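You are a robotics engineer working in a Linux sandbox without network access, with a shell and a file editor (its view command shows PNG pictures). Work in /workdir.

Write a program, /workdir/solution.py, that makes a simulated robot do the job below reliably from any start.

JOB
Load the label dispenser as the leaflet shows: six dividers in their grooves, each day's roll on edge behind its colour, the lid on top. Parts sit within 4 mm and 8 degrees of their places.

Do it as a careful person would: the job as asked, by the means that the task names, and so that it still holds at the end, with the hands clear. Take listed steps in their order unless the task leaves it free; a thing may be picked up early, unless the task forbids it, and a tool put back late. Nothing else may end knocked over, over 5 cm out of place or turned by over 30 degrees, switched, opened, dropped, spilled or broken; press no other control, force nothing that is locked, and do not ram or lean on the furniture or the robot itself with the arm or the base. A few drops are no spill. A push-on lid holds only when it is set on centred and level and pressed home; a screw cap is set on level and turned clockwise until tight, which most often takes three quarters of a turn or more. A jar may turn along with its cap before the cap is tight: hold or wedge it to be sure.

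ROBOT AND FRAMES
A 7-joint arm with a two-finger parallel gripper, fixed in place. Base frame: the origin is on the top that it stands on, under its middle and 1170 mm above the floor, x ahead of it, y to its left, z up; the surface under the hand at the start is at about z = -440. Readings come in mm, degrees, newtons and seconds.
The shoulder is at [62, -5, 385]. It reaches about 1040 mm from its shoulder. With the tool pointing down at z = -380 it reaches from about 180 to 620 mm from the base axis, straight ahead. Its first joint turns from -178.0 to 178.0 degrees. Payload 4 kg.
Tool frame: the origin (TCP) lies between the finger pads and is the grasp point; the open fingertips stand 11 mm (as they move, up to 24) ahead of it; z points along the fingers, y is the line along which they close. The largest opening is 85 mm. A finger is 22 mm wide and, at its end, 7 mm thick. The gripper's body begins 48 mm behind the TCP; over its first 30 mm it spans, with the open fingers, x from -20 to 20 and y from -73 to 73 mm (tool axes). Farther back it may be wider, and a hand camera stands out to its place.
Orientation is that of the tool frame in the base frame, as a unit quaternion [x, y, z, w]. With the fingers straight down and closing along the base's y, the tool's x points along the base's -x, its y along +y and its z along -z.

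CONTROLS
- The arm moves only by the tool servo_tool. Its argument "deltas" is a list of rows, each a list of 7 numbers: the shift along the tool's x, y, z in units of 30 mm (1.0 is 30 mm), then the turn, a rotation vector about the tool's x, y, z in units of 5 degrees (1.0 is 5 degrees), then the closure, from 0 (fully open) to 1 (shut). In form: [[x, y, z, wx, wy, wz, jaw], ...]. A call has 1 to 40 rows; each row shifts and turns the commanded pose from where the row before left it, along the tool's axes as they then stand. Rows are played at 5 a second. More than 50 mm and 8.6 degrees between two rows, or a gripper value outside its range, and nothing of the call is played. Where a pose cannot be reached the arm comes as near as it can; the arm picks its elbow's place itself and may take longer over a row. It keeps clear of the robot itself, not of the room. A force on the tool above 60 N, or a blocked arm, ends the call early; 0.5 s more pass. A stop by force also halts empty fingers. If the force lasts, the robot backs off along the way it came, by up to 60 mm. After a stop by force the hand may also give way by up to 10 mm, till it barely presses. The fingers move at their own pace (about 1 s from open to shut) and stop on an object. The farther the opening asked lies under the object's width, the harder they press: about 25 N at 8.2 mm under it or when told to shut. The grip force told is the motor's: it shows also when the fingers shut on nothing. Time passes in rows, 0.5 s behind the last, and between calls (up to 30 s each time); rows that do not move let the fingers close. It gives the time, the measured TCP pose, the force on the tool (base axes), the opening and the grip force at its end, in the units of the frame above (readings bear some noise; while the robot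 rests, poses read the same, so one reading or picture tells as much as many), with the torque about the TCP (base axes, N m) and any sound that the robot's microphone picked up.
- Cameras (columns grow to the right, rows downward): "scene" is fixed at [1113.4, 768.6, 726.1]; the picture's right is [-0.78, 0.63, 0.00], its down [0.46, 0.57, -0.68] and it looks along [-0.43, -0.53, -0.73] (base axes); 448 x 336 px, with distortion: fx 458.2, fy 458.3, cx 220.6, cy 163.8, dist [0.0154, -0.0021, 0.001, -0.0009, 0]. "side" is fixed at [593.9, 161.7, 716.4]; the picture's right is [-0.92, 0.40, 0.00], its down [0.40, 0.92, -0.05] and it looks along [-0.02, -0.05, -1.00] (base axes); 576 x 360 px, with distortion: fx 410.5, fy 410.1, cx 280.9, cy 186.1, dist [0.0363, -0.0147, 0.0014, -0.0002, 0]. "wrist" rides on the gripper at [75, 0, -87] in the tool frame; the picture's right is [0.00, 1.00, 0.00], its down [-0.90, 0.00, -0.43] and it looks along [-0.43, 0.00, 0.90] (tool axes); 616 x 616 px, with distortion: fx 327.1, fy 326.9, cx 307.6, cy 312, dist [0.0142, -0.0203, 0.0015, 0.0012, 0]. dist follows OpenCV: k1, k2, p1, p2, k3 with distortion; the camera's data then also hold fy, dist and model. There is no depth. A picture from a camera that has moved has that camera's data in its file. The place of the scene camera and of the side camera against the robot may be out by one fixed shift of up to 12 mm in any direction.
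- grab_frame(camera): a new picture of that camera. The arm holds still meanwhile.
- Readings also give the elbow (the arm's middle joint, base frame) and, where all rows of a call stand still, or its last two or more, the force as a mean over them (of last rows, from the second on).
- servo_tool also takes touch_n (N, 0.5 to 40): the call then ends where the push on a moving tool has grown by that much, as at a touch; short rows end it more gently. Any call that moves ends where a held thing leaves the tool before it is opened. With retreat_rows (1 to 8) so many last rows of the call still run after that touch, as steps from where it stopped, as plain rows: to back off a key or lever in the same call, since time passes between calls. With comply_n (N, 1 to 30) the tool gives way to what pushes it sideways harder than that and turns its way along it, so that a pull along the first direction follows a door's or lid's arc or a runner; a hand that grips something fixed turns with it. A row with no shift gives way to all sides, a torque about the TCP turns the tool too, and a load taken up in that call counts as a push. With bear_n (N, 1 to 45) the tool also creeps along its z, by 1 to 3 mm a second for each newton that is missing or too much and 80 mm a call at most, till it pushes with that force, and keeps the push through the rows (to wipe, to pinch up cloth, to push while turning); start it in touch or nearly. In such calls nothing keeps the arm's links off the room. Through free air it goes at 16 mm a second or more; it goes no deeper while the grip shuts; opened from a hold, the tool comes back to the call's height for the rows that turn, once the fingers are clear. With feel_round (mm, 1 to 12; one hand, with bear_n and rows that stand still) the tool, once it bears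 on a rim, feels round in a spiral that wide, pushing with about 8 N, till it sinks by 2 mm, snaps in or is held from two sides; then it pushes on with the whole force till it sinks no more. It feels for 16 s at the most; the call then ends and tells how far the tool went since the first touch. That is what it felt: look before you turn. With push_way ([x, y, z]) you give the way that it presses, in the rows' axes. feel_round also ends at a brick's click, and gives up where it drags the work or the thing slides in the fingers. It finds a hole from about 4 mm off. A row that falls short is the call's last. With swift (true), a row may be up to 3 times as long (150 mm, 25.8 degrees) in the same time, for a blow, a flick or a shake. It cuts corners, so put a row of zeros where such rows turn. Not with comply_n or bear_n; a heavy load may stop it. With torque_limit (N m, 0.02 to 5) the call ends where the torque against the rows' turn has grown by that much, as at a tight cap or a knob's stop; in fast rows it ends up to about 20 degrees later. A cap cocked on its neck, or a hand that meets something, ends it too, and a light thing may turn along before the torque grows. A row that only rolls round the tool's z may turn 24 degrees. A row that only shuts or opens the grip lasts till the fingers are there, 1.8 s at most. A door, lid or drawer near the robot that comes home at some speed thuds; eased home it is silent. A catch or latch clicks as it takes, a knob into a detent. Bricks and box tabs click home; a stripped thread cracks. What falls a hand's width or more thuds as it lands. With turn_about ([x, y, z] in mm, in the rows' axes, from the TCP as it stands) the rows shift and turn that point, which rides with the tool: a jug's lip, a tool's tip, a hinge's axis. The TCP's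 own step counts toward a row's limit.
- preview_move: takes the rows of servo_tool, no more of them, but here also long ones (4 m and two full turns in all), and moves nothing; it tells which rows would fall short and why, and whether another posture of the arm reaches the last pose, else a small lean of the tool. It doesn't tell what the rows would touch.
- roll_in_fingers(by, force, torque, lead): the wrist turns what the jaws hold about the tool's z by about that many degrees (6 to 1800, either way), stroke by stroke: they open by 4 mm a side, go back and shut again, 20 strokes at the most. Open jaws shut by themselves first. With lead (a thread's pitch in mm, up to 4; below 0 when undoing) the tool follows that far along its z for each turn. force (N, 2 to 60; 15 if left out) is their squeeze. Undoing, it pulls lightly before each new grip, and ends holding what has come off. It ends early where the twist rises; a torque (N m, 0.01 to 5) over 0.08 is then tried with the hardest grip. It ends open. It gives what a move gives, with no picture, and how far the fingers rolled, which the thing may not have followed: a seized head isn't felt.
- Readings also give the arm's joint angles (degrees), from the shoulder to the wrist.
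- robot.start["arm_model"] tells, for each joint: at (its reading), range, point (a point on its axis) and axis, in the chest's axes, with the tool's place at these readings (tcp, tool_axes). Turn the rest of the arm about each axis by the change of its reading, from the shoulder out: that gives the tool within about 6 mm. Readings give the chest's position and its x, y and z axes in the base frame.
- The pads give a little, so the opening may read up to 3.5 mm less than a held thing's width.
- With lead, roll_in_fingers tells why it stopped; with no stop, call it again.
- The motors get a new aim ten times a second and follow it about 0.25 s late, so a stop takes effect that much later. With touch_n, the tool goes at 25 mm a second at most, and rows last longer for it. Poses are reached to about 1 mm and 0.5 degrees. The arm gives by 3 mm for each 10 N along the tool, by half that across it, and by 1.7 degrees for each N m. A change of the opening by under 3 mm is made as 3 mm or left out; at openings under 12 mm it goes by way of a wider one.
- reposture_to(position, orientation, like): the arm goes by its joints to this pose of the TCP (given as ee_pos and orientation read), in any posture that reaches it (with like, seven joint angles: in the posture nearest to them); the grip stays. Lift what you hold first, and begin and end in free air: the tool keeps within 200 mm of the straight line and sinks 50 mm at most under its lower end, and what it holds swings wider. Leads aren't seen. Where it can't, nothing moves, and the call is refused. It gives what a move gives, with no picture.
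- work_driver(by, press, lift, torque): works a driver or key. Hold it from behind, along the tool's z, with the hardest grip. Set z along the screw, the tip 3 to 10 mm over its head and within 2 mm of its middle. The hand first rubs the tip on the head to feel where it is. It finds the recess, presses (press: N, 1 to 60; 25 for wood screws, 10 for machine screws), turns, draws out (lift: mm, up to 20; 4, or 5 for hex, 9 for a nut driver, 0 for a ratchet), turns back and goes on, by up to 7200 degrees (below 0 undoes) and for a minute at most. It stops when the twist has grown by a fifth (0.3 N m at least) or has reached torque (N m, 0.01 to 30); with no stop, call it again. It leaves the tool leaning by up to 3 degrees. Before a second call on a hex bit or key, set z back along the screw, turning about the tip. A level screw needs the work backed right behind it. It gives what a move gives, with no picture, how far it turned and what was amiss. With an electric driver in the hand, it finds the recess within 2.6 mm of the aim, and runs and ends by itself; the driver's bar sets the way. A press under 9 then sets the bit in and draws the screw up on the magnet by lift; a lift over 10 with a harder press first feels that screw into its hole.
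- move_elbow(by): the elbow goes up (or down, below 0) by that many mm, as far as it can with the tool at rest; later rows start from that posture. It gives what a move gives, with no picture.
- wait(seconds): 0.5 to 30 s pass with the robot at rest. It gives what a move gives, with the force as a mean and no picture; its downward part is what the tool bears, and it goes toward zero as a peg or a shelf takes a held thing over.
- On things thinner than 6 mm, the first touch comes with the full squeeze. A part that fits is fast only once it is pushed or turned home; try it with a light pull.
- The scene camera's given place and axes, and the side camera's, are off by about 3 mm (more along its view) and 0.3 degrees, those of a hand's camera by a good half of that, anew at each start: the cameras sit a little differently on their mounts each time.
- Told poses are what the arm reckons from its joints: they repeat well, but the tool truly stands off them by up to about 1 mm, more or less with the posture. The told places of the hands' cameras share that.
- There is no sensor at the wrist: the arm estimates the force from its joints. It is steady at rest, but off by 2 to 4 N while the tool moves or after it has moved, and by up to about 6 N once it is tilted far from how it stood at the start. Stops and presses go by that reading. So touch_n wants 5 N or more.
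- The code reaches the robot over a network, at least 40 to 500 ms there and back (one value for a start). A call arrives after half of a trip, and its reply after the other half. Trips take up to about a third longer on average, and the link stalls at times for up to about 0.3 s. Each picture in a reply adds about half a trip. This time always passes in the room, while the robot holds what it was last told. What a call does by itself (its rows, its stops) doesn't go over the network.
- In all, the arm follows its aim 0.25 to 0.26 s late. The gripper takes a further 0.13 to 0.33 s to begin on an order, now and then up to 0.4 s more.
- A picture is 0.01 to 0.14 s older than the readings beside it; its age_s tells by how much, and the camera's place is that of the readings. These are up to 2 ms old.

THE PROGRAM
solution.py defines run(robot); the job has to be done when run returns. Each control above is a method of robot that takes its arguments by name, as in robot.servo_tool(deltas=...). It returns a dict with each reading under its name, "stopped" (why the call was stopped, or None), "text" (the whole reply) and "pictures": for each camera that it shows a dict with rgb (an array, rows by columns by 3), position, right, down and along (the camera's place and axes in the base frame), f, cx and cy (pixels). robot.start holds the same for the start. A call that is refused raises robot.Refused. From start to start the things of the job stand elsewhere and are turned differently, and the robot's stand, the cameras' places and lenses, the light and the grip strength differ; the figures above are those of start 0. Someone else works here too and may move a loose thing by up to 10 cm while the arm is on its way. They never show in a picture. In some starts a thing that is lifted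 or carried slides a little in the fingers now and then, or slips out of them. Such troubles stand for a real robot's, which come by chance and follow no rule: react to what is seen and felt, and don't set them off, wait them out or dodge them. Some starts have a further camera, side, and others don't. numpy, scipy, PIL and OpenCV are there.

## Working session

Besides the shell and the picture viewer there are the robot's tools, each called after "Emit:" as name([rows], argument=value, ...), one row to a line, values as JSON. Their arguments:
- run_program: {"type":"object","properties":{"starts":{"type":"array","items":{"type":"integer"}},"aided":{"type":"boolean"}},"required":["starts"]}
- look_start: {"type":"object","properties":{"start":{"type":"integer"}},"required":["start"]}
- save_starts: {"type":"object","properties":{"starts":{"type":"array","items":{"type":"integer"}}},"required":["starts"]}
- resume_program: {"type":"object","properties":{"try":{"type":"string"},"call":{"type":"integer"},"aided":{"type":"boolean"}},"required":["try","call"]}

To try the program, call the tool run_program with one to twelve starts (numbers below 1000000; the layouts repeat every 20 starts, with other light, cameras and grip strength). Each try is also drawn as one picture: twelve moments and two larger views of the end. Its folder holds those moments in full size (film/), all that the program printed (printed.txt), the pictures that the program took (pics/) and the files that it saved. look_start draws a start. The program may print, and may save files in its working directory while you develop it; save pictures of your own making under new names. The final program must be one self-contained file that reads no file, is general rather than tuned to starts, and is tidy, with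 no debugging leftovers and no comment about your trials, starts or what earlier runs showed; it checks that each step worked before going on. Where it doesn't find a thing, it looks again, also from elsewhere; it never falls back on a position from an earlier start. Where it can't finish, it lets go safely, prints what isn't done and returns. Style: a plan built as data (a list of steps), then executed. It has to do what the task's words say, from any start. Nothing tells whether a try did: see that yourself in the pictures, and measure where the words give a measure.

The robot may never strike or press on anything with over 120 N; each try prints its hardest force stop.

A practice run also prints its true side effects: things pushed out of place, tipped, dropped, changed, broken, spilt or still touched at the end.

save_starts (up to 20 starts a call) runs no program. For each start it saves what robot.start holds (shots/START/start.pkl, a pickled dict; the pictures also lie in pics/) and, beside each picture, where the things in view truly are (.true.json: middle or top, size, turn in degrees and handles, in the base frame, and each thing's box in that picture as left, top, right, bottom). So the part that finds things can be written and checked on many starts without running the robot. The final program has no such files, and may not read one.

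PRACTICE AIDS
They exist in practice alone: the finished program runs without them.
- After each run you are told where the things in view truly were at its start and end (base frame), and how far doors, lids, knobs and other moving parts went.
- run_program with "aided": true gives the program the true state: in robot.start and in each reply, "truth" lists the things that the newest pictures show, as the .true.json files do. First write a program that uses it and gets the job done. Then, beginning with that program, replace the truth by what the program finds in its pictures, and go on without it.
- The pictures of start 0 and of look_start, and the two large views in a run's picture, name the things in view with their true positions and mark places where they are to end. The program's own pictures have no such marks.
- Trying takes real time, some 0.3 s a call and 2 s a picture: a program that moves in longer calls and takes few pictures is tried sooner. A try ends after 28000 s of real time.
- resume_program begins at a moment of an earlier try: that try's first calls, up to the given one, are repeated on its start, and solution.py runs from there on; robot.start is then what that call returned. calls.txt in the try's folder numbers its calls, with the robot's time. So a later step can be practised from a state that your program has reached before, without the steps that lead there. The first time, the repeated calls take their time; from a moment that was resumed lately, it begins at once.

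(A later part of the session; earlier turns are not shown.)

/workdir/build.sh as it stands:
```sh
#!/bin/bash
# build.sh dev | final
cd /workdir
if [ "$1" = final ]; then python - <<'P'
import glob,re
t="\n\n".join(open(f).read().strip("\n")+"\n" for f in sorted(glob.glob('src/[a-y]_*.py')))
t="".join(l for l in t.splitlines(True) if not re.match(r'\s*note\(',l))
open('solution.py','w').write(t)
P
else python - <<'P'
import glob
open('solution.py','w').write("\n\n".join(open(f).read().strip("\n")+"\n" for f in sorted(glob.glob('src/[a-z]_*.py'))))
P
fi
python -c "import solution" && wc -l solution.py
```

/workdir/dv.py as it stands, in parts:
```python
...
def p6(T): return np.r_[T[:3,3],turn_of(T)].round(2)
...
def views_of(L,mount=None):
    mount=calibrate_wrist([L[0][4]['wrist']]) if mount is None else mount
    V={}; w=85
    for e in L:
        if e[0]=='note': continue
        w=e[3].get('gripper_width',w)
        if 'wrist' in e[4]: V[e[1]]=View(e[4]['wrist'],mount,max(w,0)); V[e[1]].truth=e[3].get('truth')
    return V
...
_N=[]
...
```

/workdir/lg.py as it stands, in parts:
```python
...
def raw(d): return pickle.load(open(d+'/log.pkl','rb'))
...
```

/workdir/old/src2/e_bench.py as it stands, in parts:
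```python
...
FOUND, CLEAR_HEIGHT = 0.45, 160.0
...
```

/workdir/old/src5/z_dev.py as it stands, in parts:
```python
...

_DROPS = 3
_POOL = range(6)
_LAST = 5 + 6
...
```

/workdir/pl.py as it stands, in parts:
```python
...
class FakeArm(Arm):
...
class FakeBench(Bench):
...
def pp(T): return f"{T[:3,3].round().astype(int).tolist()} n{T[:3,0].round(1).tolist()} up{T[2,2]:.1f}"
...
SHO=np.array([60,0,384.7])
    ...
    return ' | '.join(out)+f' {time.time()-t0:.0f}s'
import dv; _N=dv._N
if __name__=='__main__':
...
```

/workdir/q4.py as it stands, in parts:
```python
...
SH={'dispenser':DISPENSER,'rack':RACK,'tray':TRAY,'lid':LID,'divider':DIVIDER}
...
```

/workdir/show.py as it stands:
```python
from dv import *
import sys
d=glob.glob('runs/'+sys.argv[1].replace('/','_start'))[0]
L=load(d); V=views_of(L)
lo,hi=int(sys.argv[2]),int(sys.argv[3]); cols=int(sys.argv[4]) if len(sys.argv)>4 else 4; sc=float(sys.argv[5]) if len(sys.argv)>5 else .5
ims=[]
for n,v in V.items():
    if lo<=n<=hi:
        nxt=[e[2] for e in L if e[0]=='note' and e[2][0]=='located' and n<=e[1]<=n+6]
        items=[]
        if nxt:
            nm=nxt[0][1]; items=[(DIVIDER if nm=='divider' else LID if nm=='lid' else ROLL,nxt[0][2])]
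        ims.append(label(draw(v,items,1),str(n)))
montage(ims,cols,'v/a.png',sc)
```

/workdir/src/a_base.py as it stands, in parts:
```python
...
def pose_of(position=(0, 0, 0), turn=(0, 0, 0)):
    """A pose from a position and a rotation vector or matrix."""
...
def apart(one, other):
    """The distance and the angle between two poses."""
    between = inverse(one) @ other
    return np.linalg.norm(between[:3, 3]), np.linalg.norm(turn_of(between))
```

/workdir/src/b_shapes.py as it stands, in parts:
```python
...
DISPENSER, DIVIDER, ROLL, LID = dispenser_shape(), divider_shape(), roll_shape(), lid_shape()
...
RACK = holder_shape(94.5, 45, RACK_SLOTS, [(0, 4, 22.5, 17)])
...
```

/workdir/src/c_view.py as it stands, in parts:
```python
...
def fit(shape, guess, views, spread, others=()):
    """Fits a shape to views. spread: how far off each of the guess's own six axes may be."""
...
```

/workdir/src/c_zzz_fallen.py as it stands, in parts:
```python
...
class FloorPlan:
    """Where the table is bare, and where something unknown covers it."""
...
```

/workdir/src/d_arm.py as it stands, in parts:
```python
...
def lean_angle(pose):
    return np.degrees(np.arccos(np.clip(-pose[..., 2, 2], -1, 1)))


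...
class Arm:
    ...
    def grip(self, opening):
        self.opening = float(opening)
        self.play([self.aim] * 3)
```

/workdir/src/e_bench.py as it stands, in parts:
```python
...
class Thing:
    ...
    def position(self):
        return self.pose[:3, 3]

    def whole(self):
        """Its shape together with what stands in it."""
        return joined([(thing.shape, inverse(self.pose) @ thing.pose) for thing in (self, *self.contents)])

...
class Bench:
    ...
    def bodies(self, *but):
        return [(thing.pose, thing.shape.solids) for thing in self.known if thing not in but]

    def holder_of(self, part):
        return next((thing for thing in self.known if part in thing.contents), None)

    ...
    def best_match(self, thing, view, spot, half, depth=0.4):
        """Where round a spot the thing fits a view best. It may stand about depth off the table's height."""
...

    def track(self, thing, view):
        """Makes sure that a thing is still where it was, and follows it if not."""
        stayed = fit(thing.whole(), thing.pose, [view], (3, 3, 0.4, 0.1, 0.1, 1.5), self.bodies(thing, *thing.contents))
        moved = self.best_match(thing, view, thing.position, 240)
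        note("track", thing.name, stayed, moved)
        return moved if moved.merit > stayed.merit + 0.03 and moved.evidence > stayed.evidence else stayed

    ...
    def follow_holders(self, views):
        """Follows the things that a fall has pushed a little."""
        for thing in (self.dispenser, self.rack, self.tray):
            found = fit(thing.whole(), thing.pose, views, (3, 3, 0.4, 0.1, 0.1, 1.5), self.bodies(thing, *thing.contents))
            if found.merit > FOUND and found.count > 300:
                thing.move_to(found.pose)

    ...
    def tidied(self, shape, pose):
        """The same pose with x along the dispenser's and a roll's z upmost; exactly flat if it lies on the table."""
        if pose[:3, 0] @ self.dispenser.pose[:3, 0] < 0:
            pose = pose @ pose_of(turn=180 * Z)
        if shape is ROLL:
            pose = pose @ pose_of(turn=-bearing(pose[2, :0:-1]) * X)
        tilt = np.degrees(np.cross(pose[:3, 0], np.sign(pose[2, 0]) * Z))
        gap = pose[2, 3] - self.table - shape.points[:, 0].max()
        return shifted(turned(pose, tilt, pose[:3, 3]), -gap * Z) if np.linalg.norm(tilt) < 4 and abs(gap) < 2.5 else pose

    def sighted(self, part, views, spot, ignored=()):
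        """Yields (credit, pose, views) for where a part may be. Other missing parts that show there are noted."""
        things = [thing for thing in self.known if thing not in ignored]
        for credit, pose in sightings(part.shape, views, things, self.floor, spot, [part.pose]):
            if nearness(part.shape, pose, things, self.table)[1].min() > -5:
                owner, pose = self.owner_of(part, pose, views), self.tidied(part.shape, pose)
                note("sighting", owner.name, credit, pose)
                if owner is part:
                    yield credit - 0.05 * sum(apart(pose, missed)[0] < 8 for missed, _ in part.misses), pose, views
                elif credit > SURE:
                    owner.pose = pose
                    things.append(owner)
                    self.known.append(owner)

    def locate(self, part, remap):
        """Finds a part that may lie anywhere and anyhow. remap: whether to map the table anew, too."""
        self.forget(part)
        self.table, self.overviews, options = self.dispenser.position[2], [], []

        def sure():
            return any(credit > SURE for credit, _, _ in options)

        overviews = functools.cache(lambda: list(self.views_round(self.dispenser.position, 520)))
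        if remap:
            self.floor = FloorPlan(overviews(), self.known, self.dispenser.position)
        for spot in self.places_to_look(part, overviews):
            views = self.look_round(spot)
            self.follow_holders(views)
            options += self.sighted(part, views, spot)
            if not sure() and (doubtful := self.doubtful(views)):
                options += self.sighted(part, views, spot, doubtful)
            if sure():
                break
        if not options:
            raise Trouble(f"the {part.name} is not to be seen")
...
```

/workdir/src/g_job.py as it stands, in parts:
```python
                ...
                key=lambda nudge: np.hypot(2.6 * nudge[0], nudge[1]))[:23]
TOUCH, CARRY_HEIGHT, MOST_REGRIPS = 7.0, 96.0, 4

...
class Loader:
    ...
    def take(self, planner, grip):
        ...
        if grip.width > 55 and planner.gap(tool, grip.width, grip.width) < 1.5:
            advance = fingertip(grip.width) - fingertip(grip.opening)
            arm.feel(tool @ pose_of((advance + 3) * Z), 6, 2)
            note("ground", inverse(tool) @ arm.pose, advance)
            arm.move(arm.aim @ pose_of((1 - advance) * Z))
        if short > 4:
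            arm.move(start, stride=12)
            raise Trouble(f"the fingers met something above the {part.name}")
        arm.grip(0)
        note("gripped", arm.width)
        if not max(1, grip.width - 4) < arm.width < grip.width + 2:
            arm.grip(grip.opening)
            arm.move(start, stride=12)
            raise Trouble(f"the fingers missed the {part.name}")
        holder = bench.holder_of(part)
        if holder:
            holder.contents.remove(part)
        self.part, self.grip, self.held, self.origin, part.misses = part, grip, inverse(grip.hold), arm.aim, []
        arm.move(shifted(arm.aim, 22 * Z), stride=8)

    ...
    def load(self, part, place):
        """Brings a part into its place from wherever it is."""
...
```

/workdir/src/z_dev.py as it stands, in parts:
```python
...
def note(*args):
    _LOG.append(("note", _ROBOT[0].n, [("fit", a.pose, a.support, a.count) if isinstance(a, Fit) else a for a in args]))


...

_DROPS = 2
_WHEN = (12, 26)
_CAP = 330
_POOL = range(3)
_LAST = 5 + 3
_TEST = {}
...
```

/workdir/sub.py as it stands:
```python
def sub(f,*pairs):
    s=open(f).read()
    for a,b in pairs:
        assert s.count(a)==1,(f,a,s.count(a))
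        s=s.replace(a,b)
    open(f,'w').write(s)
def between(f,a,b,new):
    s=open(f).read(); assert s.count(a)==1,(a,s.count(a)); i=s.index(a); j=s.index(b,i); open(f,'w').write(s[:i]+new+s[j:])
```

```bash
cd /workdir; python lg.py 024/6 117 190 | cut -c1-150 | head -50; python show.py 024/6 115 132 3 0.7; cp v/a.png v/b.png;  python show.py 024/6 340 400 4 0.55
```

```text
117 set down [1.6, -0.9, -0.6, 0.1, 0.3, 0.0]
132 sighting divider 0.99 [519.6, 342.8, -344.6, 0.1, 0.4, 13.8]
132 sighting divider 0.99 [519.6, 342.8, -344.6, 0.1, 0.4, 13.8]
132 sighting divider 0.93 [519.9, 342.8, -347.7, -178.2, -21.7, 0.9]
132 sighting divider 0.93 [519.9, 342.7, -348.0, -178.5, -21.6, 0.6]
132 sighting divider 0.93 [520.0, 342.7, -348.0, -178.4, -21.7, 0.6]
132 sighting divider 0.93 [519.9, 342.7, -348.1, -178.2, -21.6, 0.6]
132 sighting divider 0.89 [519.9, 342.7, -348.1, -0.0, 0.4, 13.8]
132 sighting divider 0.88 [519.9, 343.0, -348.1, 0.9, 0.4, 13.8]
132 sighting divider 0.88 [500.4, 469.6, -399.3, -65.2, -78.9, 55.4]
132 sighting divider 0.86 [519.4, 342.7, -350.3, -178.4, -21.7, -1.1]
132 sighting divider 0.86 [501.6, 469.9, -397.6, 77.9, 58.9, 79.8]
132 sighting divider 0.85 [510.8, 469.2, -397.9, 74.0, 57.0, 80.6]
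132 sighting divider 0.85 [525.5, 469.8, -398.0, 75.3, 57.7, 80.9]
132 sighting divider 0.82 [511.9, 469.3, -398.0, -65.9, -79.9, 54.9]
132 sighting divider 0.82 [519.4, 342.8, -350.5, 0.1, -0.8, 14.0]
132 sighting divider 0.81 [520.1, 341.0, -344.5, -178.6, -21.1, 0.3]
132 sighting divider 0.79 [524.0, 470.1, -398.5, -64.7, -79.9, 53.7]
132 sighting divider 0.71 [517.1, 349.8, -351.8, -89.8, -9.6, 12.0]
132 sighting divider 0.68 [517.1, 349.9, -351.9, 89.7, 12.0, 9.5]
160 sighting divider 0.83 [523.4, 342.0, -340.7, 0.9, 0.6, 13.2]
160 sighting divider 0.80 [523.0, 341.2, -342.3, 177.7, 22.4, -0.0]
160 sighting divider 0.56 [582.0, 42.1, -402.9, -164.0, -6.3, 27.1]
160 sighting divider 0.52 [582.2, 39.3, -402.8, 16.2, 18.6, 4.0]
160 sighting divider 0.47 [581.0, 97.6, -391.9, 118.7, 13.5, -18.9]
160 sighting divider 0.45 [579.2, 81.0, -399.3, -165.6, 0.3, 27.2]
160 sighting divider 0.44 [578.0, 89.1, -402.4, 2.0, -161.6, -1.0]
160 sighting divider 0.41 [580.0, 98.2, -394.8, -61.3, 16.1, 12.0]
160 sighting divider 0.39 [576.2, 90.9, -407.1, -28.8, 7.3, -176.6]
174 sighting divider 0.97 [521.8, 343.4, -344.8, -178.3, -21.1, 0.2]
174 sighting divider 0.93 [521.9, 343.3, -344.2, -0.5, 0.1, 13.4]
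174 sighting divider 0.67 [567.4, 38.4, -388.1, -3.1, -1.7, -178.2]
174 sighting divider 0.64 [567.0, 54.6, -388.9, 2.5, -178.3, 2.0]
174 sighting divider 0.63 [567.0, 55.1, -388.6, 2.6, -177.7, -11.6]
174 sighting divider 0.63 [566.5, 69.8, -387.5, 2.9, -177.8, -14.7]
174 sighting divider 0.61 [567.1, 54.5, -388.4, -3.1, 11.9, -177.9]
174 sighting divider 0.61 [568.2, 20.6, -387.0, 3.0, -177.4, 1.6]
174 sighting divider 0.61 [566.9, 57.2, -389.5, -2.2, -2.6, -178.3]
174 sighting divider 0.60 [568.2, 20.1, -387.2, -3.9, -1.1, -178.0]
174 sighting divider 0.58 [566.6, 64.7, -389.6, -2.2, -3.8, -178.2]
174 sighting divider 0.57 [567.5, 38.3, -390.4, 2.7, -178.2, 8.6]
174 sighting divider 0.56 [567.9, 28.9, -388.4, 2.7, -177.4, -13.1]
174 sighting divider 0.55 [566.3, 73.1, -383.3, 2.8, -178.9, -1.9]
174 sighting divider 0.54 [568.0, 25.4, -388.6, -3.2, 7.4, -178.0]
174 sighting divider 0.53 [566.7, 63.0, -383.6, -1.8, 2.7, -178.2]
174 sighting divider 0.52 [566.3, 74.2, -383.4, -1.5, 1.2, -178.2]
174 sighting divider 0.49 [566.7, 65.3, -384.7, 3.0, -178.4, 3.4]
174 sighting divider 0.49 [568.2, 56.0, -398.4, -24.6, -1.8, 2.5]
174 sighting divider 0.46 [566.5, 69.6, -393.1, -2.1, 9.0, -178.0]
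174 sighting divider 0.39 [566.6, 65.9, -393.7, 2.9, -178.6, 1.1]
```

View /workdir/v/b.png

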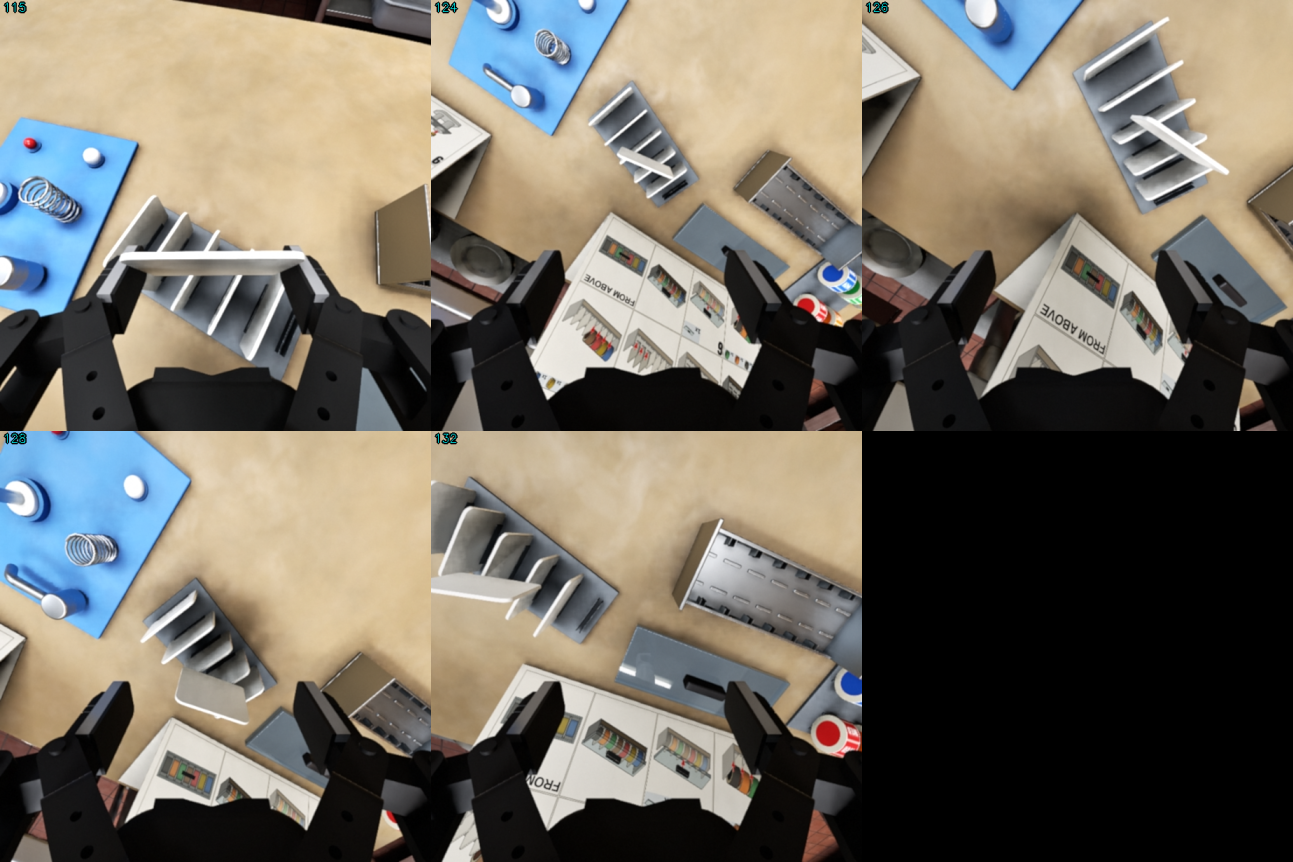

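View /workdir/v/a.png

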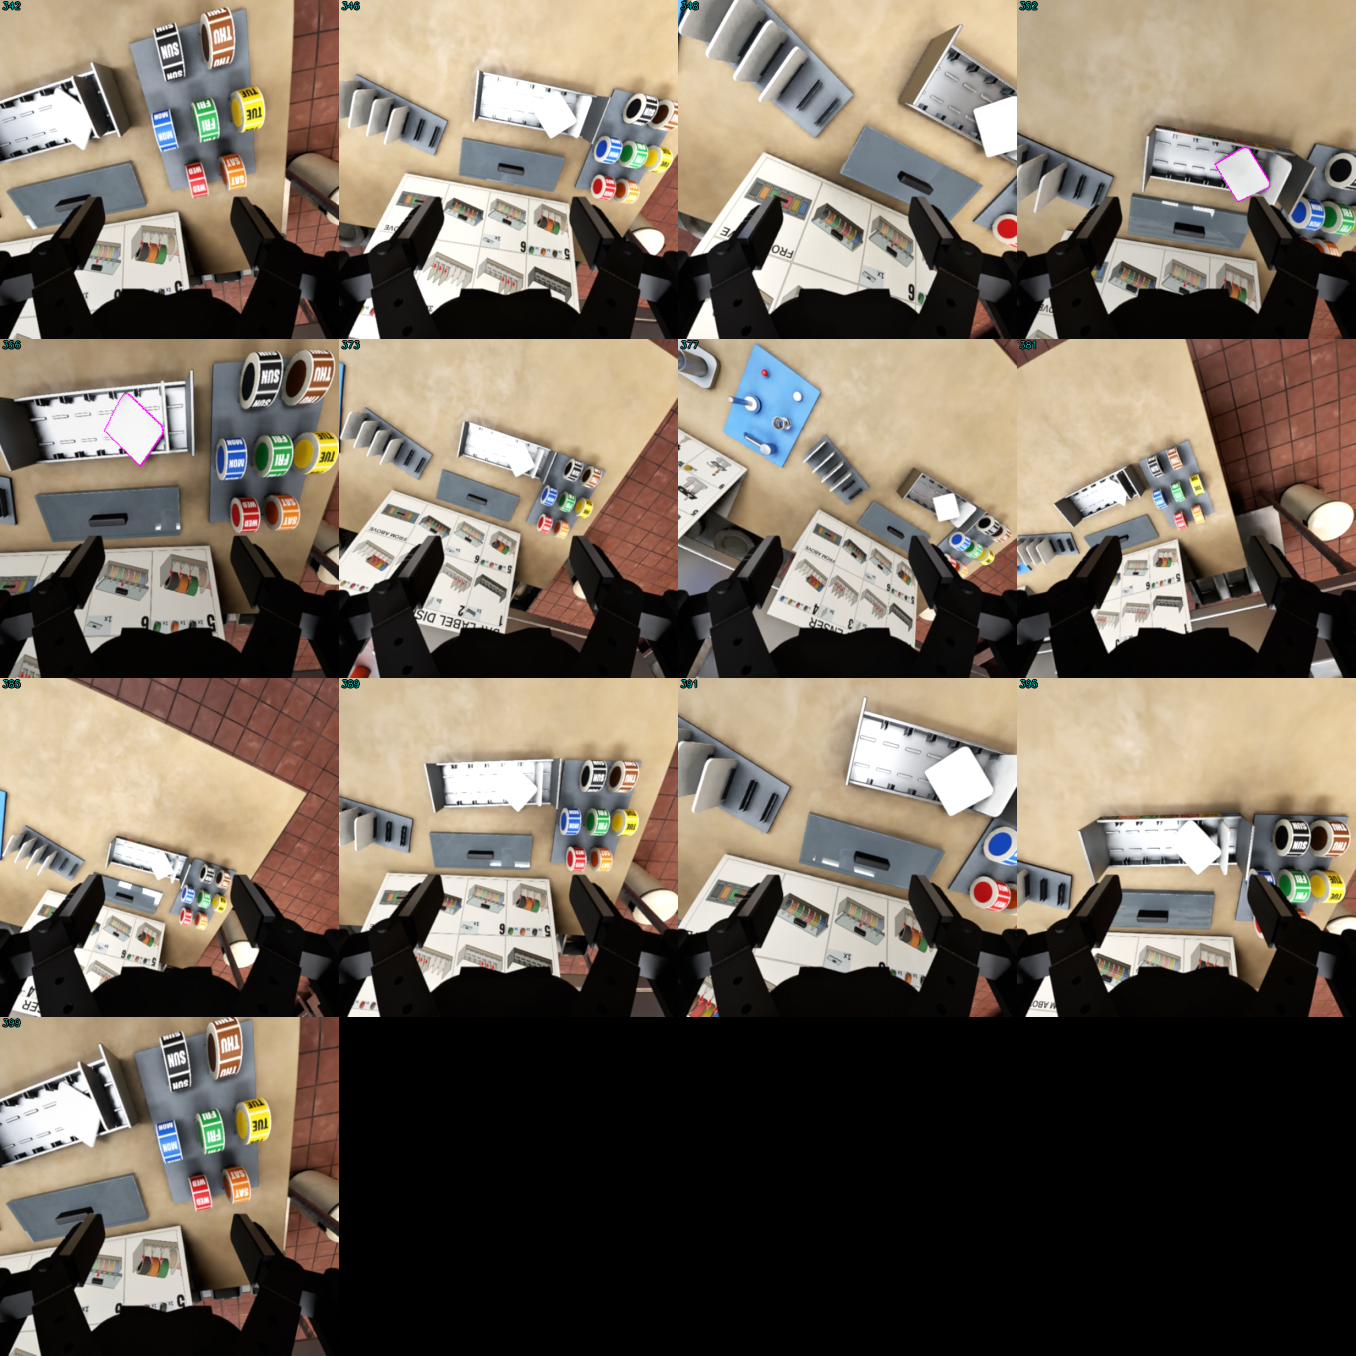

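```bash
cd /workdir; cat jt.py; python lg.py 024/6 357 367 | cut -c1-200; python - <<'EOF'
from lg import *
for e in raw('runs/024_start6'):
    if e[0]!='note' and 357<=e[1]<=369:
        r=e[3]; T=pose_of(r['ee_pos'],Rotation.from_quat(r['orientation']).as_matrix())
        print(e[1],e[0],len(e[2].get('deltas',[])),r['ee_pos'],round(lean_angle(T)),r['wrist_force'],r['gripper_width'],(r.get('stopped') or '')[:60],[l for l in r['text'].split('\n') if 'sound' in l])
    if e[0]=='grab_frame' and e[1] in(356,373): print([(t['name'][:8],np.round(t['centre'],1)) for t in e[3]['truth'] if 'disp' in t['name'] or 'div' in t['name']])
EOF
```

```text
from lg import *
from pl import tl,pp
L=raw('runs/'+sys.argv[1].replace('/','_start'))
for e in L:
    if int(sys.argv[2])<=e[1]<=int(sys.argv[3]) and e[0] in('servo_tool','move_elbow','reposture_to'):
        T=pose_of(e[3]['ee_pos'],Rotation.from_quat(e[3]['orientation']).as_matrix())
        print(e[1],e[0][:5],tl(T),np.round(e[3].get('joint angles')).astype(int).tolist(),np.round(e[3].get('elbow')).astype(int).tolist(),'t%.0f'%e[3]['time_s'],(e[3]['stopped'] or '')[:60])
362 down 1.98
363 ground [0.5, 0.0, -0.6, 0.5, 0.1, 0.0] 2.76
365 gripped 0.00
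367 TROUBLE the fingers missed the divider
367 step stand divider 2 in its groove
[('label di', array([ 609.,   66., -405.])), ('divider', array([ 612.,  -16., -405.])), ('divider', array([ 603.,   27., -417.])), ('divider', array([ 517.,  327., -404.])), ('divider', array([ 526.,  358., -404.])), ('divider', array([ 535.,  390., -404.])), ('divider', array([ 543.,  422., -404.])), ('dispense', array([ 468.,   84., -422.]))]
357 servo_tool 1 [531.2, -18.4, -237.3] 0 [0.0, 1.2, -1.0] 70.4  []
358 reposture_to 0 [531.6, -18.0, -237.4] 0 [0.6, 1.0, -0.7] 70.4  []
359 servo_tool 6 [596.5, 34.3, -237.3] 0 [0.4, 0.0, -1.1] 70.4  []
360 reposture_to 0 [597.4, 34.2, -237.5] 11 [1.0, 0.4, -1.8] 70.4  []
361 servo_tool 7 [596.6, 34.1, -364.2] 11 [0.0, 0.9, -0.3] 70.4  []
362 servo_tool 9 [599.6, 27.8, -394.5] 11 [1.0, 0.0, 0.5] 70.4  []
363 servo_tool 3 [598.4, 28.2, -395.2] 11 [0.6, 0.0, 2.5] 70.7 stopped in row 3: the force on the tool changed by as much a []
364 servo_tool 2 [597.7, 28.1, -394.2] 11 [0.2, -0.5, -1.7] 70.4  []
365 servo_tool 2 [599.6, 30.7, -391.1] 11 [-1.3, 3.1, 4.3] 0.0  []
366 servo_tool 2 [599.3, 30.9, -391.2] 12 [1.1, 0.8, -1.3] 70.7  []
367 servo_tool 6 [597.1, 34.5, -363.6] 12 [1.3, -1.5, -2.1] 70.7  []
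368 servo_tool 9 [596.8, 34.4, -280.7] 12 [0.6, 1.2, -2.3] 70.7  []
369 servo_tool 11 [595.1, 35.9, -6.7] 12 [0.0, -0.6, -1.5] 85.1  []
[('label di', array([ 624.,   53., -405.])), ('divider', array([ 631.,  -28., -405.])), ('divider', array([ 620.,   14., -417.])), ('divider', array([ 517.,  327., -404.])), ('divider', array([ 526.,  358., -404.])), ('divider', array([ 535.,  390., -404.])), ('divider', array([ 543.,  422., -404.])), ('dispense', array([ 468.,   84., -422.]))]
```

```bash
cd /workdir; cat > /tmp/e.py <<'EOF'
import sys; sys.path.insert(0,'/workdir')
from sub import *
sub('src/e_bench.py',
('''        """Follows the things that a fall has pushed a little."""
        for thing in (self.dispenser, self.rack, self.tray):
            found = fit(thing.whole(), thing.pose, views, (3, 3, 0.4, 0.1, 0.1, 1.5), self.bodies(thing, *thing.contents))
            if found.merit > FOUND and found.count > 300:
''','''        """Follows the things that a fall or the fingers have pushed."""
        for thing in (self.dispenser, self.rack, self.tray):
            found = self.track(thing, *views)
            if found.merit > FOUND and found.count > 300:
'''),
('''    def track(self, thing, view):
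        """Makes sure that a thing is still where it was, and follows it if not."""
        stayed = fit(thing.whole(), thing.pose, [view], (3, 3, 0.4, 0.1, 0.1, 1.5), self.bodies(thing, *thing.contents))
        moved = self.best_match(thing, view, thing.position, 240)
''','''    def track(self, thing, *views):
        """Where a thing shows: where it was, unless it fits clearly better somewhere else."""
        stayed, moved = (
            fit(thing.whole(), pose, views, (3, 3, 0.4, 0.1, 0.1, 1.5), self.bodies(thing, *thing.contents))
            for pose in (thing.pose, self.best_match(thing, views[0], thing.position, 240).pose))
'''),
('''                    yield credit - 0.05 * sum(apart(pose, missed)[0] < 8 for missed, _ in part.misses), pose, views
''','''                    yield credit + part.expectation(pose), pose, views
'''),
('''    def whole(self):
''','''    def expectation(self, pose):
        """What speaks for its being at a pose: that it was put down there, unless the fingers have found nothing."""
        if self.misses:
            return -0.05 * sum(apart(pose, missed)[0] < 8 for missed, _ in self.misses)
        return (apart(pose, self.pose)[0] < 8) * (0.15 + 0.03 * (pose[:3, 2] @ self.pose[:3, 2] > 0))

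    def whole(self):
'''),
('''        if remap:
            self.floor = FloorPlan(overviews(), self.known, self.dispenser.position)
        for spot''','''        if remap:
            self.follow_holders(overviews())
            self.floor = FloorPlan(overviews(), self.known, self.dispenser.position)
        for spot'''))
sub('src/g_job.py',
('''        arm.grip(0)
        note("gripped"''','''        arm.grip(max(0, grip.width - 10))
        note("gripped"'''),
('''        holder = bench.holder_of(part)
        if holder:
            holder.contents.remove(part)
        self.part, self.grip''','''        arm.opening, holder = 0, bench.holder_of(part)
        if holder:
            holder.contents.remove(part)
        self.part, self.grip'''),
('7.0, 96.0, 4','7.0, 96.0, 7'))
sub('src/z_dev.py',('_DROPS = 2','_DROPS = 3'),('_POOL = range(3)','_POOL = [6,7,8,9,10,11,12,13]'),('_LAST = 5 + 3','_LAST = None'),('_CAP = 330','_CAP = 260'),('_WHEN = (12, 26)','_WHEN = (6, 30)'))
EOF
python /tmp/e.py; cat > q15.py <<'EOF'
from pl import *
run='024/6'; L=load('runs/'+run.replace('/','_start')); V=views_of(L)
e=[e for e in L if e[0]=='note' and e[2][0]=='located' and e[1]==356][0]
for ns in ((373,377,381,385),(389,391,395,399)):
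    th=[Thing(k,SH.get(k,ROLL),p) for k,p in e[2][3]]
    vs=[V[k] for k in ns]
    b=FakeBench(FakeArm(SHO),th,th[0].position[2],None); part=th.pop()
    b.tray.contents=[t for t in th if t.shape is ROLL]
    t=time.time(); b.follow_holders(vs); print(time.time()-t,[p6(t.pose) for t in (b.dispenser,b.rack,b.tray)],[(n[1],round(n[2].merit,2),round(n[3].merit,2)) for n in _N[-3:]])
b.floor=FloorPlan([V[k] for k in (373,377,381,385)],th,th[0].position)
o=list(b.sighted(part,vs,part.position*(1,1,0)+b.table*Z)); print([(round(c,2),pp(p)) for c,p,_ in o[:3]])
EOF
sed -i 's/^import dv; _N=dv._N/import dv; _N=dv._N/' pl.py; sed -i '1a import dv; _N=dv._N' q15.py; OMP_NUM_THREADS=1 python q15.py; ./build.sh dev
```

```text
4.0228657722473145 [array([ 622.19,   53.45, -441.37,    0.  ,    0.  ,   93.02]), array([ 521.79,  343.57, -439.62,    0.  ,    0.  ,   74.25]), array([ 558.42, -157.65, -440.05,    0.  ,    0.  ,   91.81])] [('dispenser', np.float64(0.45), np.float64(0.48)), ('rack', np.float64(0.51), np.float64(0.51)), ('tray', np.float64(0.59), np.float64(0.59))]
3.918391227722168 [array([ 623.52,   52.46, -440.78,    0.  ,    0.  ,   94.49]), array([ 522.17,  342.23, -440.85,    0.  ,    0.  ,   73.91]), array([ 559.65, -160.04, -441.47,    0.  ,    0.  ,   91.68])] [('dispenser', np.float64(0.11), np.float64(0.47)), ('rack', np.float64(0.61), np.float64(0.61)), ('tray', np.float64(0.65), np.float64(0.65))]
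[(np.float64(0.97), '[618, 13, -418] n[0.2, 0.4, 0.9] up0.1'), (np.float64(0.96), '[619, 14, -418] n[0.1, 0.4, 0.9] up0.1'), (np.float64(0.94), '[619, 14, -418] n[0.1, 0.3, 0.9] up0.1')]
2121 solution.py
```

Emit:
run_program(starts=[8,7,11], aided=true)

```text
start 8: the program ran to its end; ended at 1865 s after 688 calls; force stops 0; side effects: none; picture: runs/025_start8/film.png
truly, at the start (base frame, mm): label dispenser middle [625.0, 67.0, -405.0], turned 100.0 degrees; divider middle [533.0, 243.0, -404.0], turned 81.0 degrees; divider middle [539.0, 275.0, -404.0], turned 81.0 degrees; divider middle [544.0, 308.0, -404.0], turned 81.0 degrees; divider middle [549.0, 341.0, -404.0], turned 81.0 degrees; divider middle [555.0, 373.0, -404.0], turned 81.0 degrees; divider middle [560.0, 406.0, -404.0], turned 81.0 degrees; monday label roll middle [555.0, -126.0, -406.0], turned 9.0 degrees; tuesday label roll middle [572.0, -237.0, -406.0], turned 9.0 degrees; wednesday label roll middle [472.0, -167.0, -406.0], turned 9.0 degrees; thursday label roll middle [654.0, -196.0, -406.0], turned 9.0 degrees; friday label roll middle [563.0, -182.0, -406.0], turned 9.0 degrees; saturday label roll middle [480.0, -222.0, -406.0], turned 9.0 degrees; sunday label roll middle [646.0, -141.0, -406.0], turned 9.0 degrees; dispenser lid middle [474.0, 67.0, -422.0], turned 85.0 degrees
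truly, at the end (base frame, mm): label dispenser middle [625.0, 67.0, -405.0], turned 100.0 degrees; divider middle [639.0, -12.0, -405.0], turned 100.0 degrees; divider middle [634.0, 20.0, -405.0], turned 100.0 degrees; divider middle [628.0, 52.0, -405.0], turned 100.0 degrees; divider middle [622.0, 83.0, -405.0], turned 100.0 degrees; divider middle [616.0, 114.0, -405.0], turned 100.0 degrees; divider middle [611.0, 146.0, -405.0], turned 100.0 degrees; monday label roll middle [642.0, -27.0, -408.0], turned 10.0 degrees; tuesday label roll middle [636.0, 4.0, -408.0], turned 10.0 degrees; wednesday label roll middle [631.0, 35.0, -407.0], turned 10.0 degrees; thursday label roll middle [625.0, 68.0, -408.0], turned 10.0 degrees; friday label roll middle [619.0, 98.0, -407.0], turned 10.0 degrees; saturday label roll middle [440.0, 349.0, -412.0], turned -60.0 degrees; sunday label roll middle [646.0, -141.0, -406.0], turned 9.0 degrees; dispenser lid middle [474.0, 67.0, -422.0], turned 85.0 degrees; divider holder middle [546.0, 331.0, -431.0], turned 80.0 degrees
truly, parts that move: syrup pump slides from 0 (shut) to 35 (open) mm: -0 at the start, -0 to -0 on the way, -0 at the end
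Trying to stand the Thursday roll in its bay: the arm stopped: test drop
Trying to stand the Saturday roll in its bay: the arm stopped: test drop
Trying to stand the Saturday roll in its bay: the Saturday roll is not to be gripped as it has to be
 for eye in eyes]
            ~~~~~~~~~~~~^^^^^^^^^^^^^^^^^^^^^^^^^^^^^^^^^^^^^^^^^^^^^^^^^^^^^^^^^^^^^^^^^^^^^^^^^^^^^^^^^^^^^
  File "solution.py", line 1146, in look_at
    self.travel(pose)
    ~~~~~~~~~~~^^^^^^
  File "solution.py", line 1126, in travel
    arm.move(up)
    ~~~~~~~~^^^^
  File "solution.py", line 1028, in move
    stopped = self.play(poses + poses[-1:])
  File "solution.py", line 1017, in play
    self.state = self.robot.servo_tool(deltas=rows_through(part, self.opening), **options)
                 ~~~~~~~~~~~~~~~~~~~~~^^^^^^^^^^^^^^^^^^^^^^^^^^^^^^^^^^^^^^^^^^^^^^^^^^^^
  File "solution.py", line 2100, in call
    raise RuntimeError("call cap")
RuntimeError: call cap

start 7: the program ran to its end; ended at 1455 s after 678 calls; force stops 0; side effects: none; picture: runs/025_start7/film.png
truly, at the start (base frame, mm): label dispenser middle [260.0, -195.0, 35.0], turned -87.0 degrees; divider middle [252.0, -393.0, 36.0], turned -107.0 degrees; divider middle [242.0, -424.0, 36.0], turned -107.0 degrees; divider middle [232.0, -456.0, 36.0], turned -107.0 degrees; divider middle [223.0, -487.0, 36.0], turned -107.0 degrees; divider middle [213.0, -519.0, 36.0], turned -107.0 degrees; divider middle [203.0, -551.0, 36.0], turned -107.0 degrees; monday label roll middle [298.0, -9.0, 34.0], turned 177.0 degrees; tuesday label roll middle [303.0, 103.0, 34.0], turned 177.0 degrees; wednesday label roll middle [387.0, 15.0, 34.0], turned 177.0 degrees; thursday label roll middle [214.0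, 79.0, 34.0], turned 177.0 degrees; friday label roll middle [300.0, 47.0, 34.0], turned 177.0 degrees; saturday label roll middle [390.0, 71.0, 34.0], turned 177.0 degrees; sunday label roll middle [211.0, 23.0, 34.0], turned 177.0 degrees; dispenser lid middle [389.0, -210.0, 18.0], turned -90.0 degrees; leaflet middle [562.0, -225.0, 133.0], turned -92.0 degrees
truly, at the end (base frame, mm): label dispenser middle [260.0, -194.0, 35.0], turned -87.0 degrees; divider middle [256.0, -114.0, 35.0], turned -87.0 degrees; divider middle [258.0, -147.0, 35.0], turned -87.0 degrees; divider middle [260.0, -178.0, 35.0], turned -87.0 degrees; divider middle [261.0, -210.0, 35.0], turned -87.0 degrees; divider middle [263.0, -242.0, 35.0], turned -86.0 degrees; divider middle [265.0, -274.0, 35.0], turned -87.0 degrees; monday label roll middle [255.0, -99.0, 32.0], turned 3.0 degrees; tuesday label roll middle [257.0, -130.0, 33.0], turned 3.0 degrees; wednesday label roll middle [258.0, -162.0, 33.0], turned 3.0 degrees; thursday label roll middle [260.0, -194.0, 32.0], turned 3.0 degrees; friday label roll middle [262.0, -225.0, 32.0], turned 3.0 degrees; saturday label roll middle [264.0, -260.0, 33.0], turned -177.0 degrees; sunday label roll middle [266.0, -290.0, 33.0], turned 3.0 degrees; dispenser lid middle [261.0, -195.0, 78.0], turned -87.0 degrees; leaflet middle [562.0, -225.0, 133.0], turned -92.0 degrees
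Trying to stand divider 3 in its groove: the arm stopped: stopped in row 5: the held thing left the tool; the commanded pose is now the measured one
Trying to stand the Tuesday roll in its bay: the arm stopped: test drop
Trying to stand the Thursday roll in its bay: the arm stopped: test drop
Trying to stand the Saturday roll in its bay: the arm stopped: test drop
The dispenser is loaded and its lid is on.

start 11: the program ran to its end; ended at 958 s after 496 calls; force stops 0; side effects: none; picture: runs/025_start11/film.png
truly, at the start (base frame, mm): label dispenser middle [253.0, -215.0, 35.0], turned -96.0 degrees; divider middle [154.0, -363.0, 36.0], turned -87.0 degrees; divider middle [156.0, -396.0, 36.0], turned -87.0 degrees; divider middle [158.0, -429.0, 36.0], turned -87.0 degrees; divider middle [159.0, -462.0, 36.0], turned -87.0 degrees; divider middle [161.0, -495.0, 36.0], turned -87.0 degrees; divider middle [163.0, -528.0, 36.0], turned -87.0 degrees; monday label roll middle [307.0, -29.0, 34.0], turned 179.0 degrees; tuesday label roll middle [309.0, 83.0, 34.0], turned 179.0 degrees; wednesday label roll middle [396.0, -2.0, 34.0], turned 179.0 degrees; thursday label roll middle [221.0, 56.0, 34.0], turned 179.0 degrees; friday label roll middle [308.0, 27.0, 34.0], turned 179.0 degrees; saturday label roll middle [397.0, 54.0, 34.0], turned 179.0 degrees; sunday label roll middle [220.0, 0.0, 34.0], turned 179.0 degrees; dispenser lid middle [395.0, -289.0, 18.0], turned -88.0 degrees; divider holder middle [158.0, -446.0, 9.0], turned -87.0 degrees
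truly, at the end (base frame, mm): label dispenser middle [254.0, -215.0, 35.0], turned -96.0 degrees; divider middle [262.0, -135.0, 35.0], turned -96.0 degrees; divider middle [260.0, -167.0, 35.0], turned -96.0 degrees; divider middle [256.0, -199.0, 35.0], turned -96.0 degrees; divider middle [253.0, -231.0, 35.0], turned -96.0 degrees; divider middle [250.0, -263.0, 35.0], turned -96.0 degrees; divider middle [245.0, -294.0, 35.0], turned -96.0 degrees; monday label roll middle [264.0, -121.0, 33.0], turned 174.0 degrees; tuesday label roll middle [261.0, -151.0, 32.0], turned -6.0 degrees; wednesday label roll middle [258.0, -182.0, 32.0], turned -6.0 degrees; thursday label roll middle [254.0, -215.0, 33.0], turned -6.0 degrees; friday label roll middle [251.0, -247.0, 33.0], turned -6.0 degrees; saturday label roll middle [248.0, -279.0, 33.0], turned 174.0 degrees; sunday label roll middle [244.0, -312.0, 33.0], turned 174.0 degrees; dispenser lid middle [254.0, -214.0, 78.0], turned -96.0 degrees; divider holder middle [158.0, -443.0, 9.0], turned -87.0 degrees
Trying to stand the Wednesday roll in its bay: the arm stopped: test drop
Trying to put the lid on: the arm stopped: test drop
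The dispenser is loaded and its lid is on.
```

```bash
cd /workdir; for s in 8 7 11; do echo == $s; python rc.py 025/$s | cut -c1-200 | head -70; done
```

```text
== 8
269   DROP Thursday roll 2 4
301 located Thursday roll [625, 69, -408] n[-0.19, 0.98, -0.01] up-0.31 credit 1.17 err [1, 0, 0]
307   transfer c45 n0 w55 [619, 68, -390] lean18>8 hd101 -> [421, 314, -413] n[0.26, -0.97, 0.0] up1.00 [421, 314, -394] lean0>-165 hd-75
307   down 1.35
308   gripped 54.70
314   loose 0.86 [-0.8, 0.1, -0.5, 0.0, -1.2, 0.0]
316   set down [-0.4, -1.1, -0.4, 0.2, -0.1, -0.1]
331 located Thursday roll [422, 314, -413] n[-0.27, 0.96, -0.01] up0.44 credit 1.40 err [0, 0, -1]
336   transfer c7 n0 w55 [422, 314, -402] lean4>11 hd-75 -> [421, 314, -413] n[0.26, -0.97, 0.0] up1.00 [421, 314, -403] lean0>15 hd105
336   down 0.47
337   gripped 54.70
343   loose 0.87 [0.8, -0.1, -0.3, -0.0, -0.4, -0.1]
345   set down [-0.3, -0.4, -0.5, -0.0, -0.1, -0.1]
360 located Thursday roll [424, 315, -413] n[-0.27, 0.96, -0.01] up0.44 credit 1.40 err [0, 1, -1]
365   transfer c7 n0 w55 [423, 314, -402] lean4>7 hd-74 -> [439, 350, -413] n[-0.87, -0.5, 0.0] up1.00 [439, 350, -403] lean0>-60 hd30
365   down 0.54
366   gripped 54.70
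372   loose 0.87 [0.7, -0.1, -0.2, 0.0, -0.6, 0.0]
374   set down [0.5, 0.1, -0.4, 0.1, -0.2, -0.1]
386 located Thursday roll [438, 354, -413] n[0.87, 0.5, -0.01] up0.89 credit 1.37 err [0, 1, -1]
388   down 0.82
389   gripped 54.70
404 OK
440   DROP Saturday roll 1 5
472 located Saturday roll [482, -222, -407] n[-0.15, 0.99, -0.0] up0.16 credit 1.29 err [1, 0, -1]
477   transfer c9 n0 w55 [481, -222, -396] lean6>9 hd99 -> [422, 296, -413] n[0.26, -0.97, 0.0] up1.00 [422, 296, -403] lean0>-165 hd-75
477   down 0.49
478   gripped 54.70
484   loose 0.84 [-0.3, 0.0, 0.2, 0.0, 0.2, 0.1]
486   set down [0.2, 0.2, -0.4, -0.2, -0.0, 0.1]
501 located Saturday roll [422, 295, -413] n[-0.26, 0.97, -0.0] up-0.31 credit 1.33 err [0, 0, 0]
506   transfer c6 n0 w55 [422, 295, -403] lean3>11 hd105 -> [422, 278, -413] n[0.26, -0.97, 0.0] up1.00 [422, 278, -403] lean0>-165 hd-75
506   down 1.00
507   gripped 54.70
513   loose 0.85 [0.2, 0.1, 0.5, -0.0, -0.1, 0.0]
515   set down [0.2, -0.2, -0.3, -0.1, -0.0, -0.0]
530 located Saturday roll [423, 277, -413] n[-0.26, 0.97, -0.0] up0.16 credit 1.35 err [0, 0, -1]
535   transfer c7 n0 w55 [422, 277, -402] lean6>14 hd105 -> [422, 332, -413] n[0.26, -0.97, 0.0] up1.00 [422, 332, -403] lean0>-165 hd-75
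535   down 0.31
536   gripped 54.70
542   loose 0.84 [-0.4, 0.0, -0.2, 0.0, -0.2, 0.1]
544   set down [0.1, 0.4, -0.7, -0.0, -0.4, 0.2]
559 located Saturday roll [423, 332, -413] n[-0.25, 0.97, 0.0] up0.16 credit 1.37 err [0, 1, -1]
565   transfer c8 n0 w55 [425, 332, -402] lean9>-165 hd105 -> [422, 314, -413] n[0.26, -0.97, 0.0] up1.00 [422, 314, -403] lean0>-165 hd-75
565   down 0.56
566   gripped 54.50
572   loose 0.84 [-0.4, 0.1, 0.5, -0.0, 0.2, 0.0]
574   set down [0.5, 0.6, -0.4, -0.0, -0.0, 0.3]
589 located Saturday roll [422, 313, -413] n[-0.26, 0.97, 0.0] up0.31 credit 1.31 err [0, 1, 0]
594   transfer c6 n0 w55 [422, 313, -403] lean3>-167 hd105 -> [422, 314, -413] n[0.26, -0.97, 0.0] up1.00 [422, 314, -403] lean0>-165 hd-75
594   down 0.56
595   gripped 54.70
601   loose 0.87 [-0.1, 0.1, 0.7, 0.0, -0.0, 0.0]
603   set down [-0.2, -0.3, -0.4, -0.1, 0.1, 0.0]
618 located Saturday roll [418, 312, -413] n[-0.26, 0.96, -0.0] up-0.45 credit 1.32 err [0, 0, -1]
623   transfer c6 n0 w55 [419, 312, -402] lean3>-160 hd105 -> [422, 314, -413] n[0.26, -0.97, 0.0] up1.00 [422, 314, -403] lean0>-165 hd-75
623   down 0.81
624   gripped 54.70
630   loose 0.82 [0.5, 0.1, -0.6, -0.0, -0.0, -0.2]
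632   set down [-0.2, 0.2, -0.6, 0.1, 0.1, -0.1]
647 located Saturday roll [424, 314, -413] n[-0.26, 0.97, -0.0] up-0.16 credit 1.32 err [0, 1, -1]
652   transfer c7 n0 w55 [425, 314, -402] lean6>-163 hd-75 -> [440, 350, -413] n[-0.87, -0.5, 0.0] up1.00 [440, 350, -403] lean0>-60 hd30
652   down 0.78
653   gripped 54.70
659   loose 0.84 [-0.0, -0.1, -0.4, 0.0, 0.2, 0.1]
661   set down [0.1, 0.4, -0.6, -0.1, 0.1, -0.2]
663 TROUBLE the Saturday roll is not to be gripped as it has to be
== 7
93 >> in row 5: the held thing left the tool; the commanded pose is now t  5 [232, -456, 153] lean0>-117 hd-17 [-67, 42, 3, 97, -3, 41, 55]
127 located divider [258, -466, 35] n[-0.29, -0.95, -0.09] up1.00 credit 1.19 err [0, 0, -1]
132   down 0.47
133   gripped 2.60
147 OK
253   DROP Tuesday roll 10 11
291 located Tuesday roll [257, -129, 32] n[0.05, -1.0, -0.0] up0.00 credit 1.17 err [1, 0, 0]
295   transfer c67 n0 w55 [258, -130, 51] lean4>146 hd-87 -> [129, -254, 27] n[-0.87, -0.5, 0.0] up1.00 [129, -254, 46] lean0>120 hd-150
295   down 0.37
296   gripped 54.80
301   loose 0.84 [-0.6, 0.0, 0.3, -0.0, -2.4, 0.0]
303   set down [-0.3, -0.1, -0.8, 0.0, 0.1, 0.1]
320 located Tuesday roll [131, -258, 27] n[-0.87, -0.5, 0.01] up0.88 credit 1.25 err [1, -1, -1]
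326   down 0.61
327   gripped 54.50
342 OK
381   DROP Thursday roll 0 13
421 located Thursday roll [172, 63, 17] n[-0.2, -0.03, 0.98] up0.20 credit 1.24 err [1, 0, -1]
425   drag c95 [196, 59, 58] lean21>-157 hd-90 [7, 39, 0] short 10.72
447 located Thursday roll [168, 76, 17] n[0.17, -0.02, -0.99] up0.17 credit 1.39 err [0, 0, 0]
453   transfer c145 n0 w55 [177, 73, 34] lean26>162 hd-29 -> [363, -434, 27] n[0.87, -0.5, 0.0] up1.00 [348, -426, 37] lean60>-30 hd-30
453   down 0.59
454   gripped 56.40
461   loose 0.90 [1.6, 0.4, -1.1, -0.0, -5.9, 4.8]
463   set down [0.9, 0.1, 0.3, -0.0, 0.1, 0.1]
480 located Thursday roll [364, -433, 27] n[0.87, -0.5, -0.0] up0.87 credit 1.38 err [1, 0, -1]
485   down 0.97
486   gripped 54.80
501 OK
544   DROP Saturday roll 0 2
577 located Saturday roll [264, -260, 32] n[0.08, -1.0, 0.01] up0.15 credit 1.23 err [0, -1, -1]
583   transfer c41 n0 w55 [271, -259, 50] lean21>-174 hd-86 -> [399, -524, 26] n[0.97, 0.26, 0.0] up1.00 [399, -524, 46] lean0>-75 hd15
583   down 1.99
584   gripped 54.80
590   loose 0.85 [-0.4, -0.0, -0.3, 0.0, 1.0, -0.0]
592   set down [0.2, 0.5, -0.5, 0.3, 0.0, -0.0]
609 located Saturday roll [400, -526, 26] n[-0.97, -0.26, -0.0] up1.00 credit 1.32 err [0, 0, -2]
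614   down 0.64
615   gripped 54.80
630 OK
== 11
253   DROP Wednesday roll 1 3
289 located Wednesday roll [257, -182, 32] n[-0.1, -0.99, 0.0] up0.15 credit 1.11 err [1, 1, 0]
295   transfer c40 n0 w55 [264, -183, 50] lean21>174 hd-96 -> [284, -544, 26] n[0.97, -0.26, 0.0] up1.00 [284, -544, 46] lean0>-105 hd-15
295   down 3.51
296   gripped 54.50
302   loose 0.76 [-0.1, 0.1, -3.9, 0.0, 0.2, -0.1]
304   set down [0.8, 0.2, -0.1, 0.3, 0.1, 0.1]
321 located Wednesday roll [285, -544, 27] n[0.97, -0.26, -0.0] up0.98 credit 1.26 err [0, 0, 0]
327   down 0.61
328   gripped 54.50
343 OK
459   DROP lid 7 13
496 located lid [255, -214, 58] n[-0.1, -0.99, -0.0] up1.00 credit 0.83 err [1, 0, -20]
```

```bash
cd /workdir; cat > /tmp/e.py <<'EOF'
import sys; sys.path.insert(0,'/workdir')
from sub import *
sub('src/e_bench.py',('pose[2, :0:-1]','pose[2, 2:0:-1]'))
sub('src/z_dev.py',('_DROPS = 3','_DROPS = 2'),('_POOL = [6,7,8,9,10,11,12,13]','_POOL = range(6)'),('_LAST = None','_LAST = 11'),('_CAP = 260','_CAP = 300'),('_WHEN = (6, 30)','_WHEN = (8, 28)'))
EOF
python /tmp/e.py; python - <<'EOF'
from pl import *
b=FakeBench(FakeArm(SHO),[Thing('dispenser',DISPENSER),Thing('rack',RACK),Thing('x',ROLL)],0,None)
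for a in (0,40,130,-100): print(p6(b.tidied(ROLL,pose_of((100,100,27.5),30*Z)@pose_of(turn=a*X))))
EOF
./build.sh dev; cp -r src old/src6
```

```text
[100.  100.   27.5   0.    0.   30. ]
[100.  100.   27.5   0.   -0.   30. ]
[100.  100.   27.5   0.    0.   30. ]
[100.  100.   27.5   0.    0.   30. ]
2121 solution.py
```

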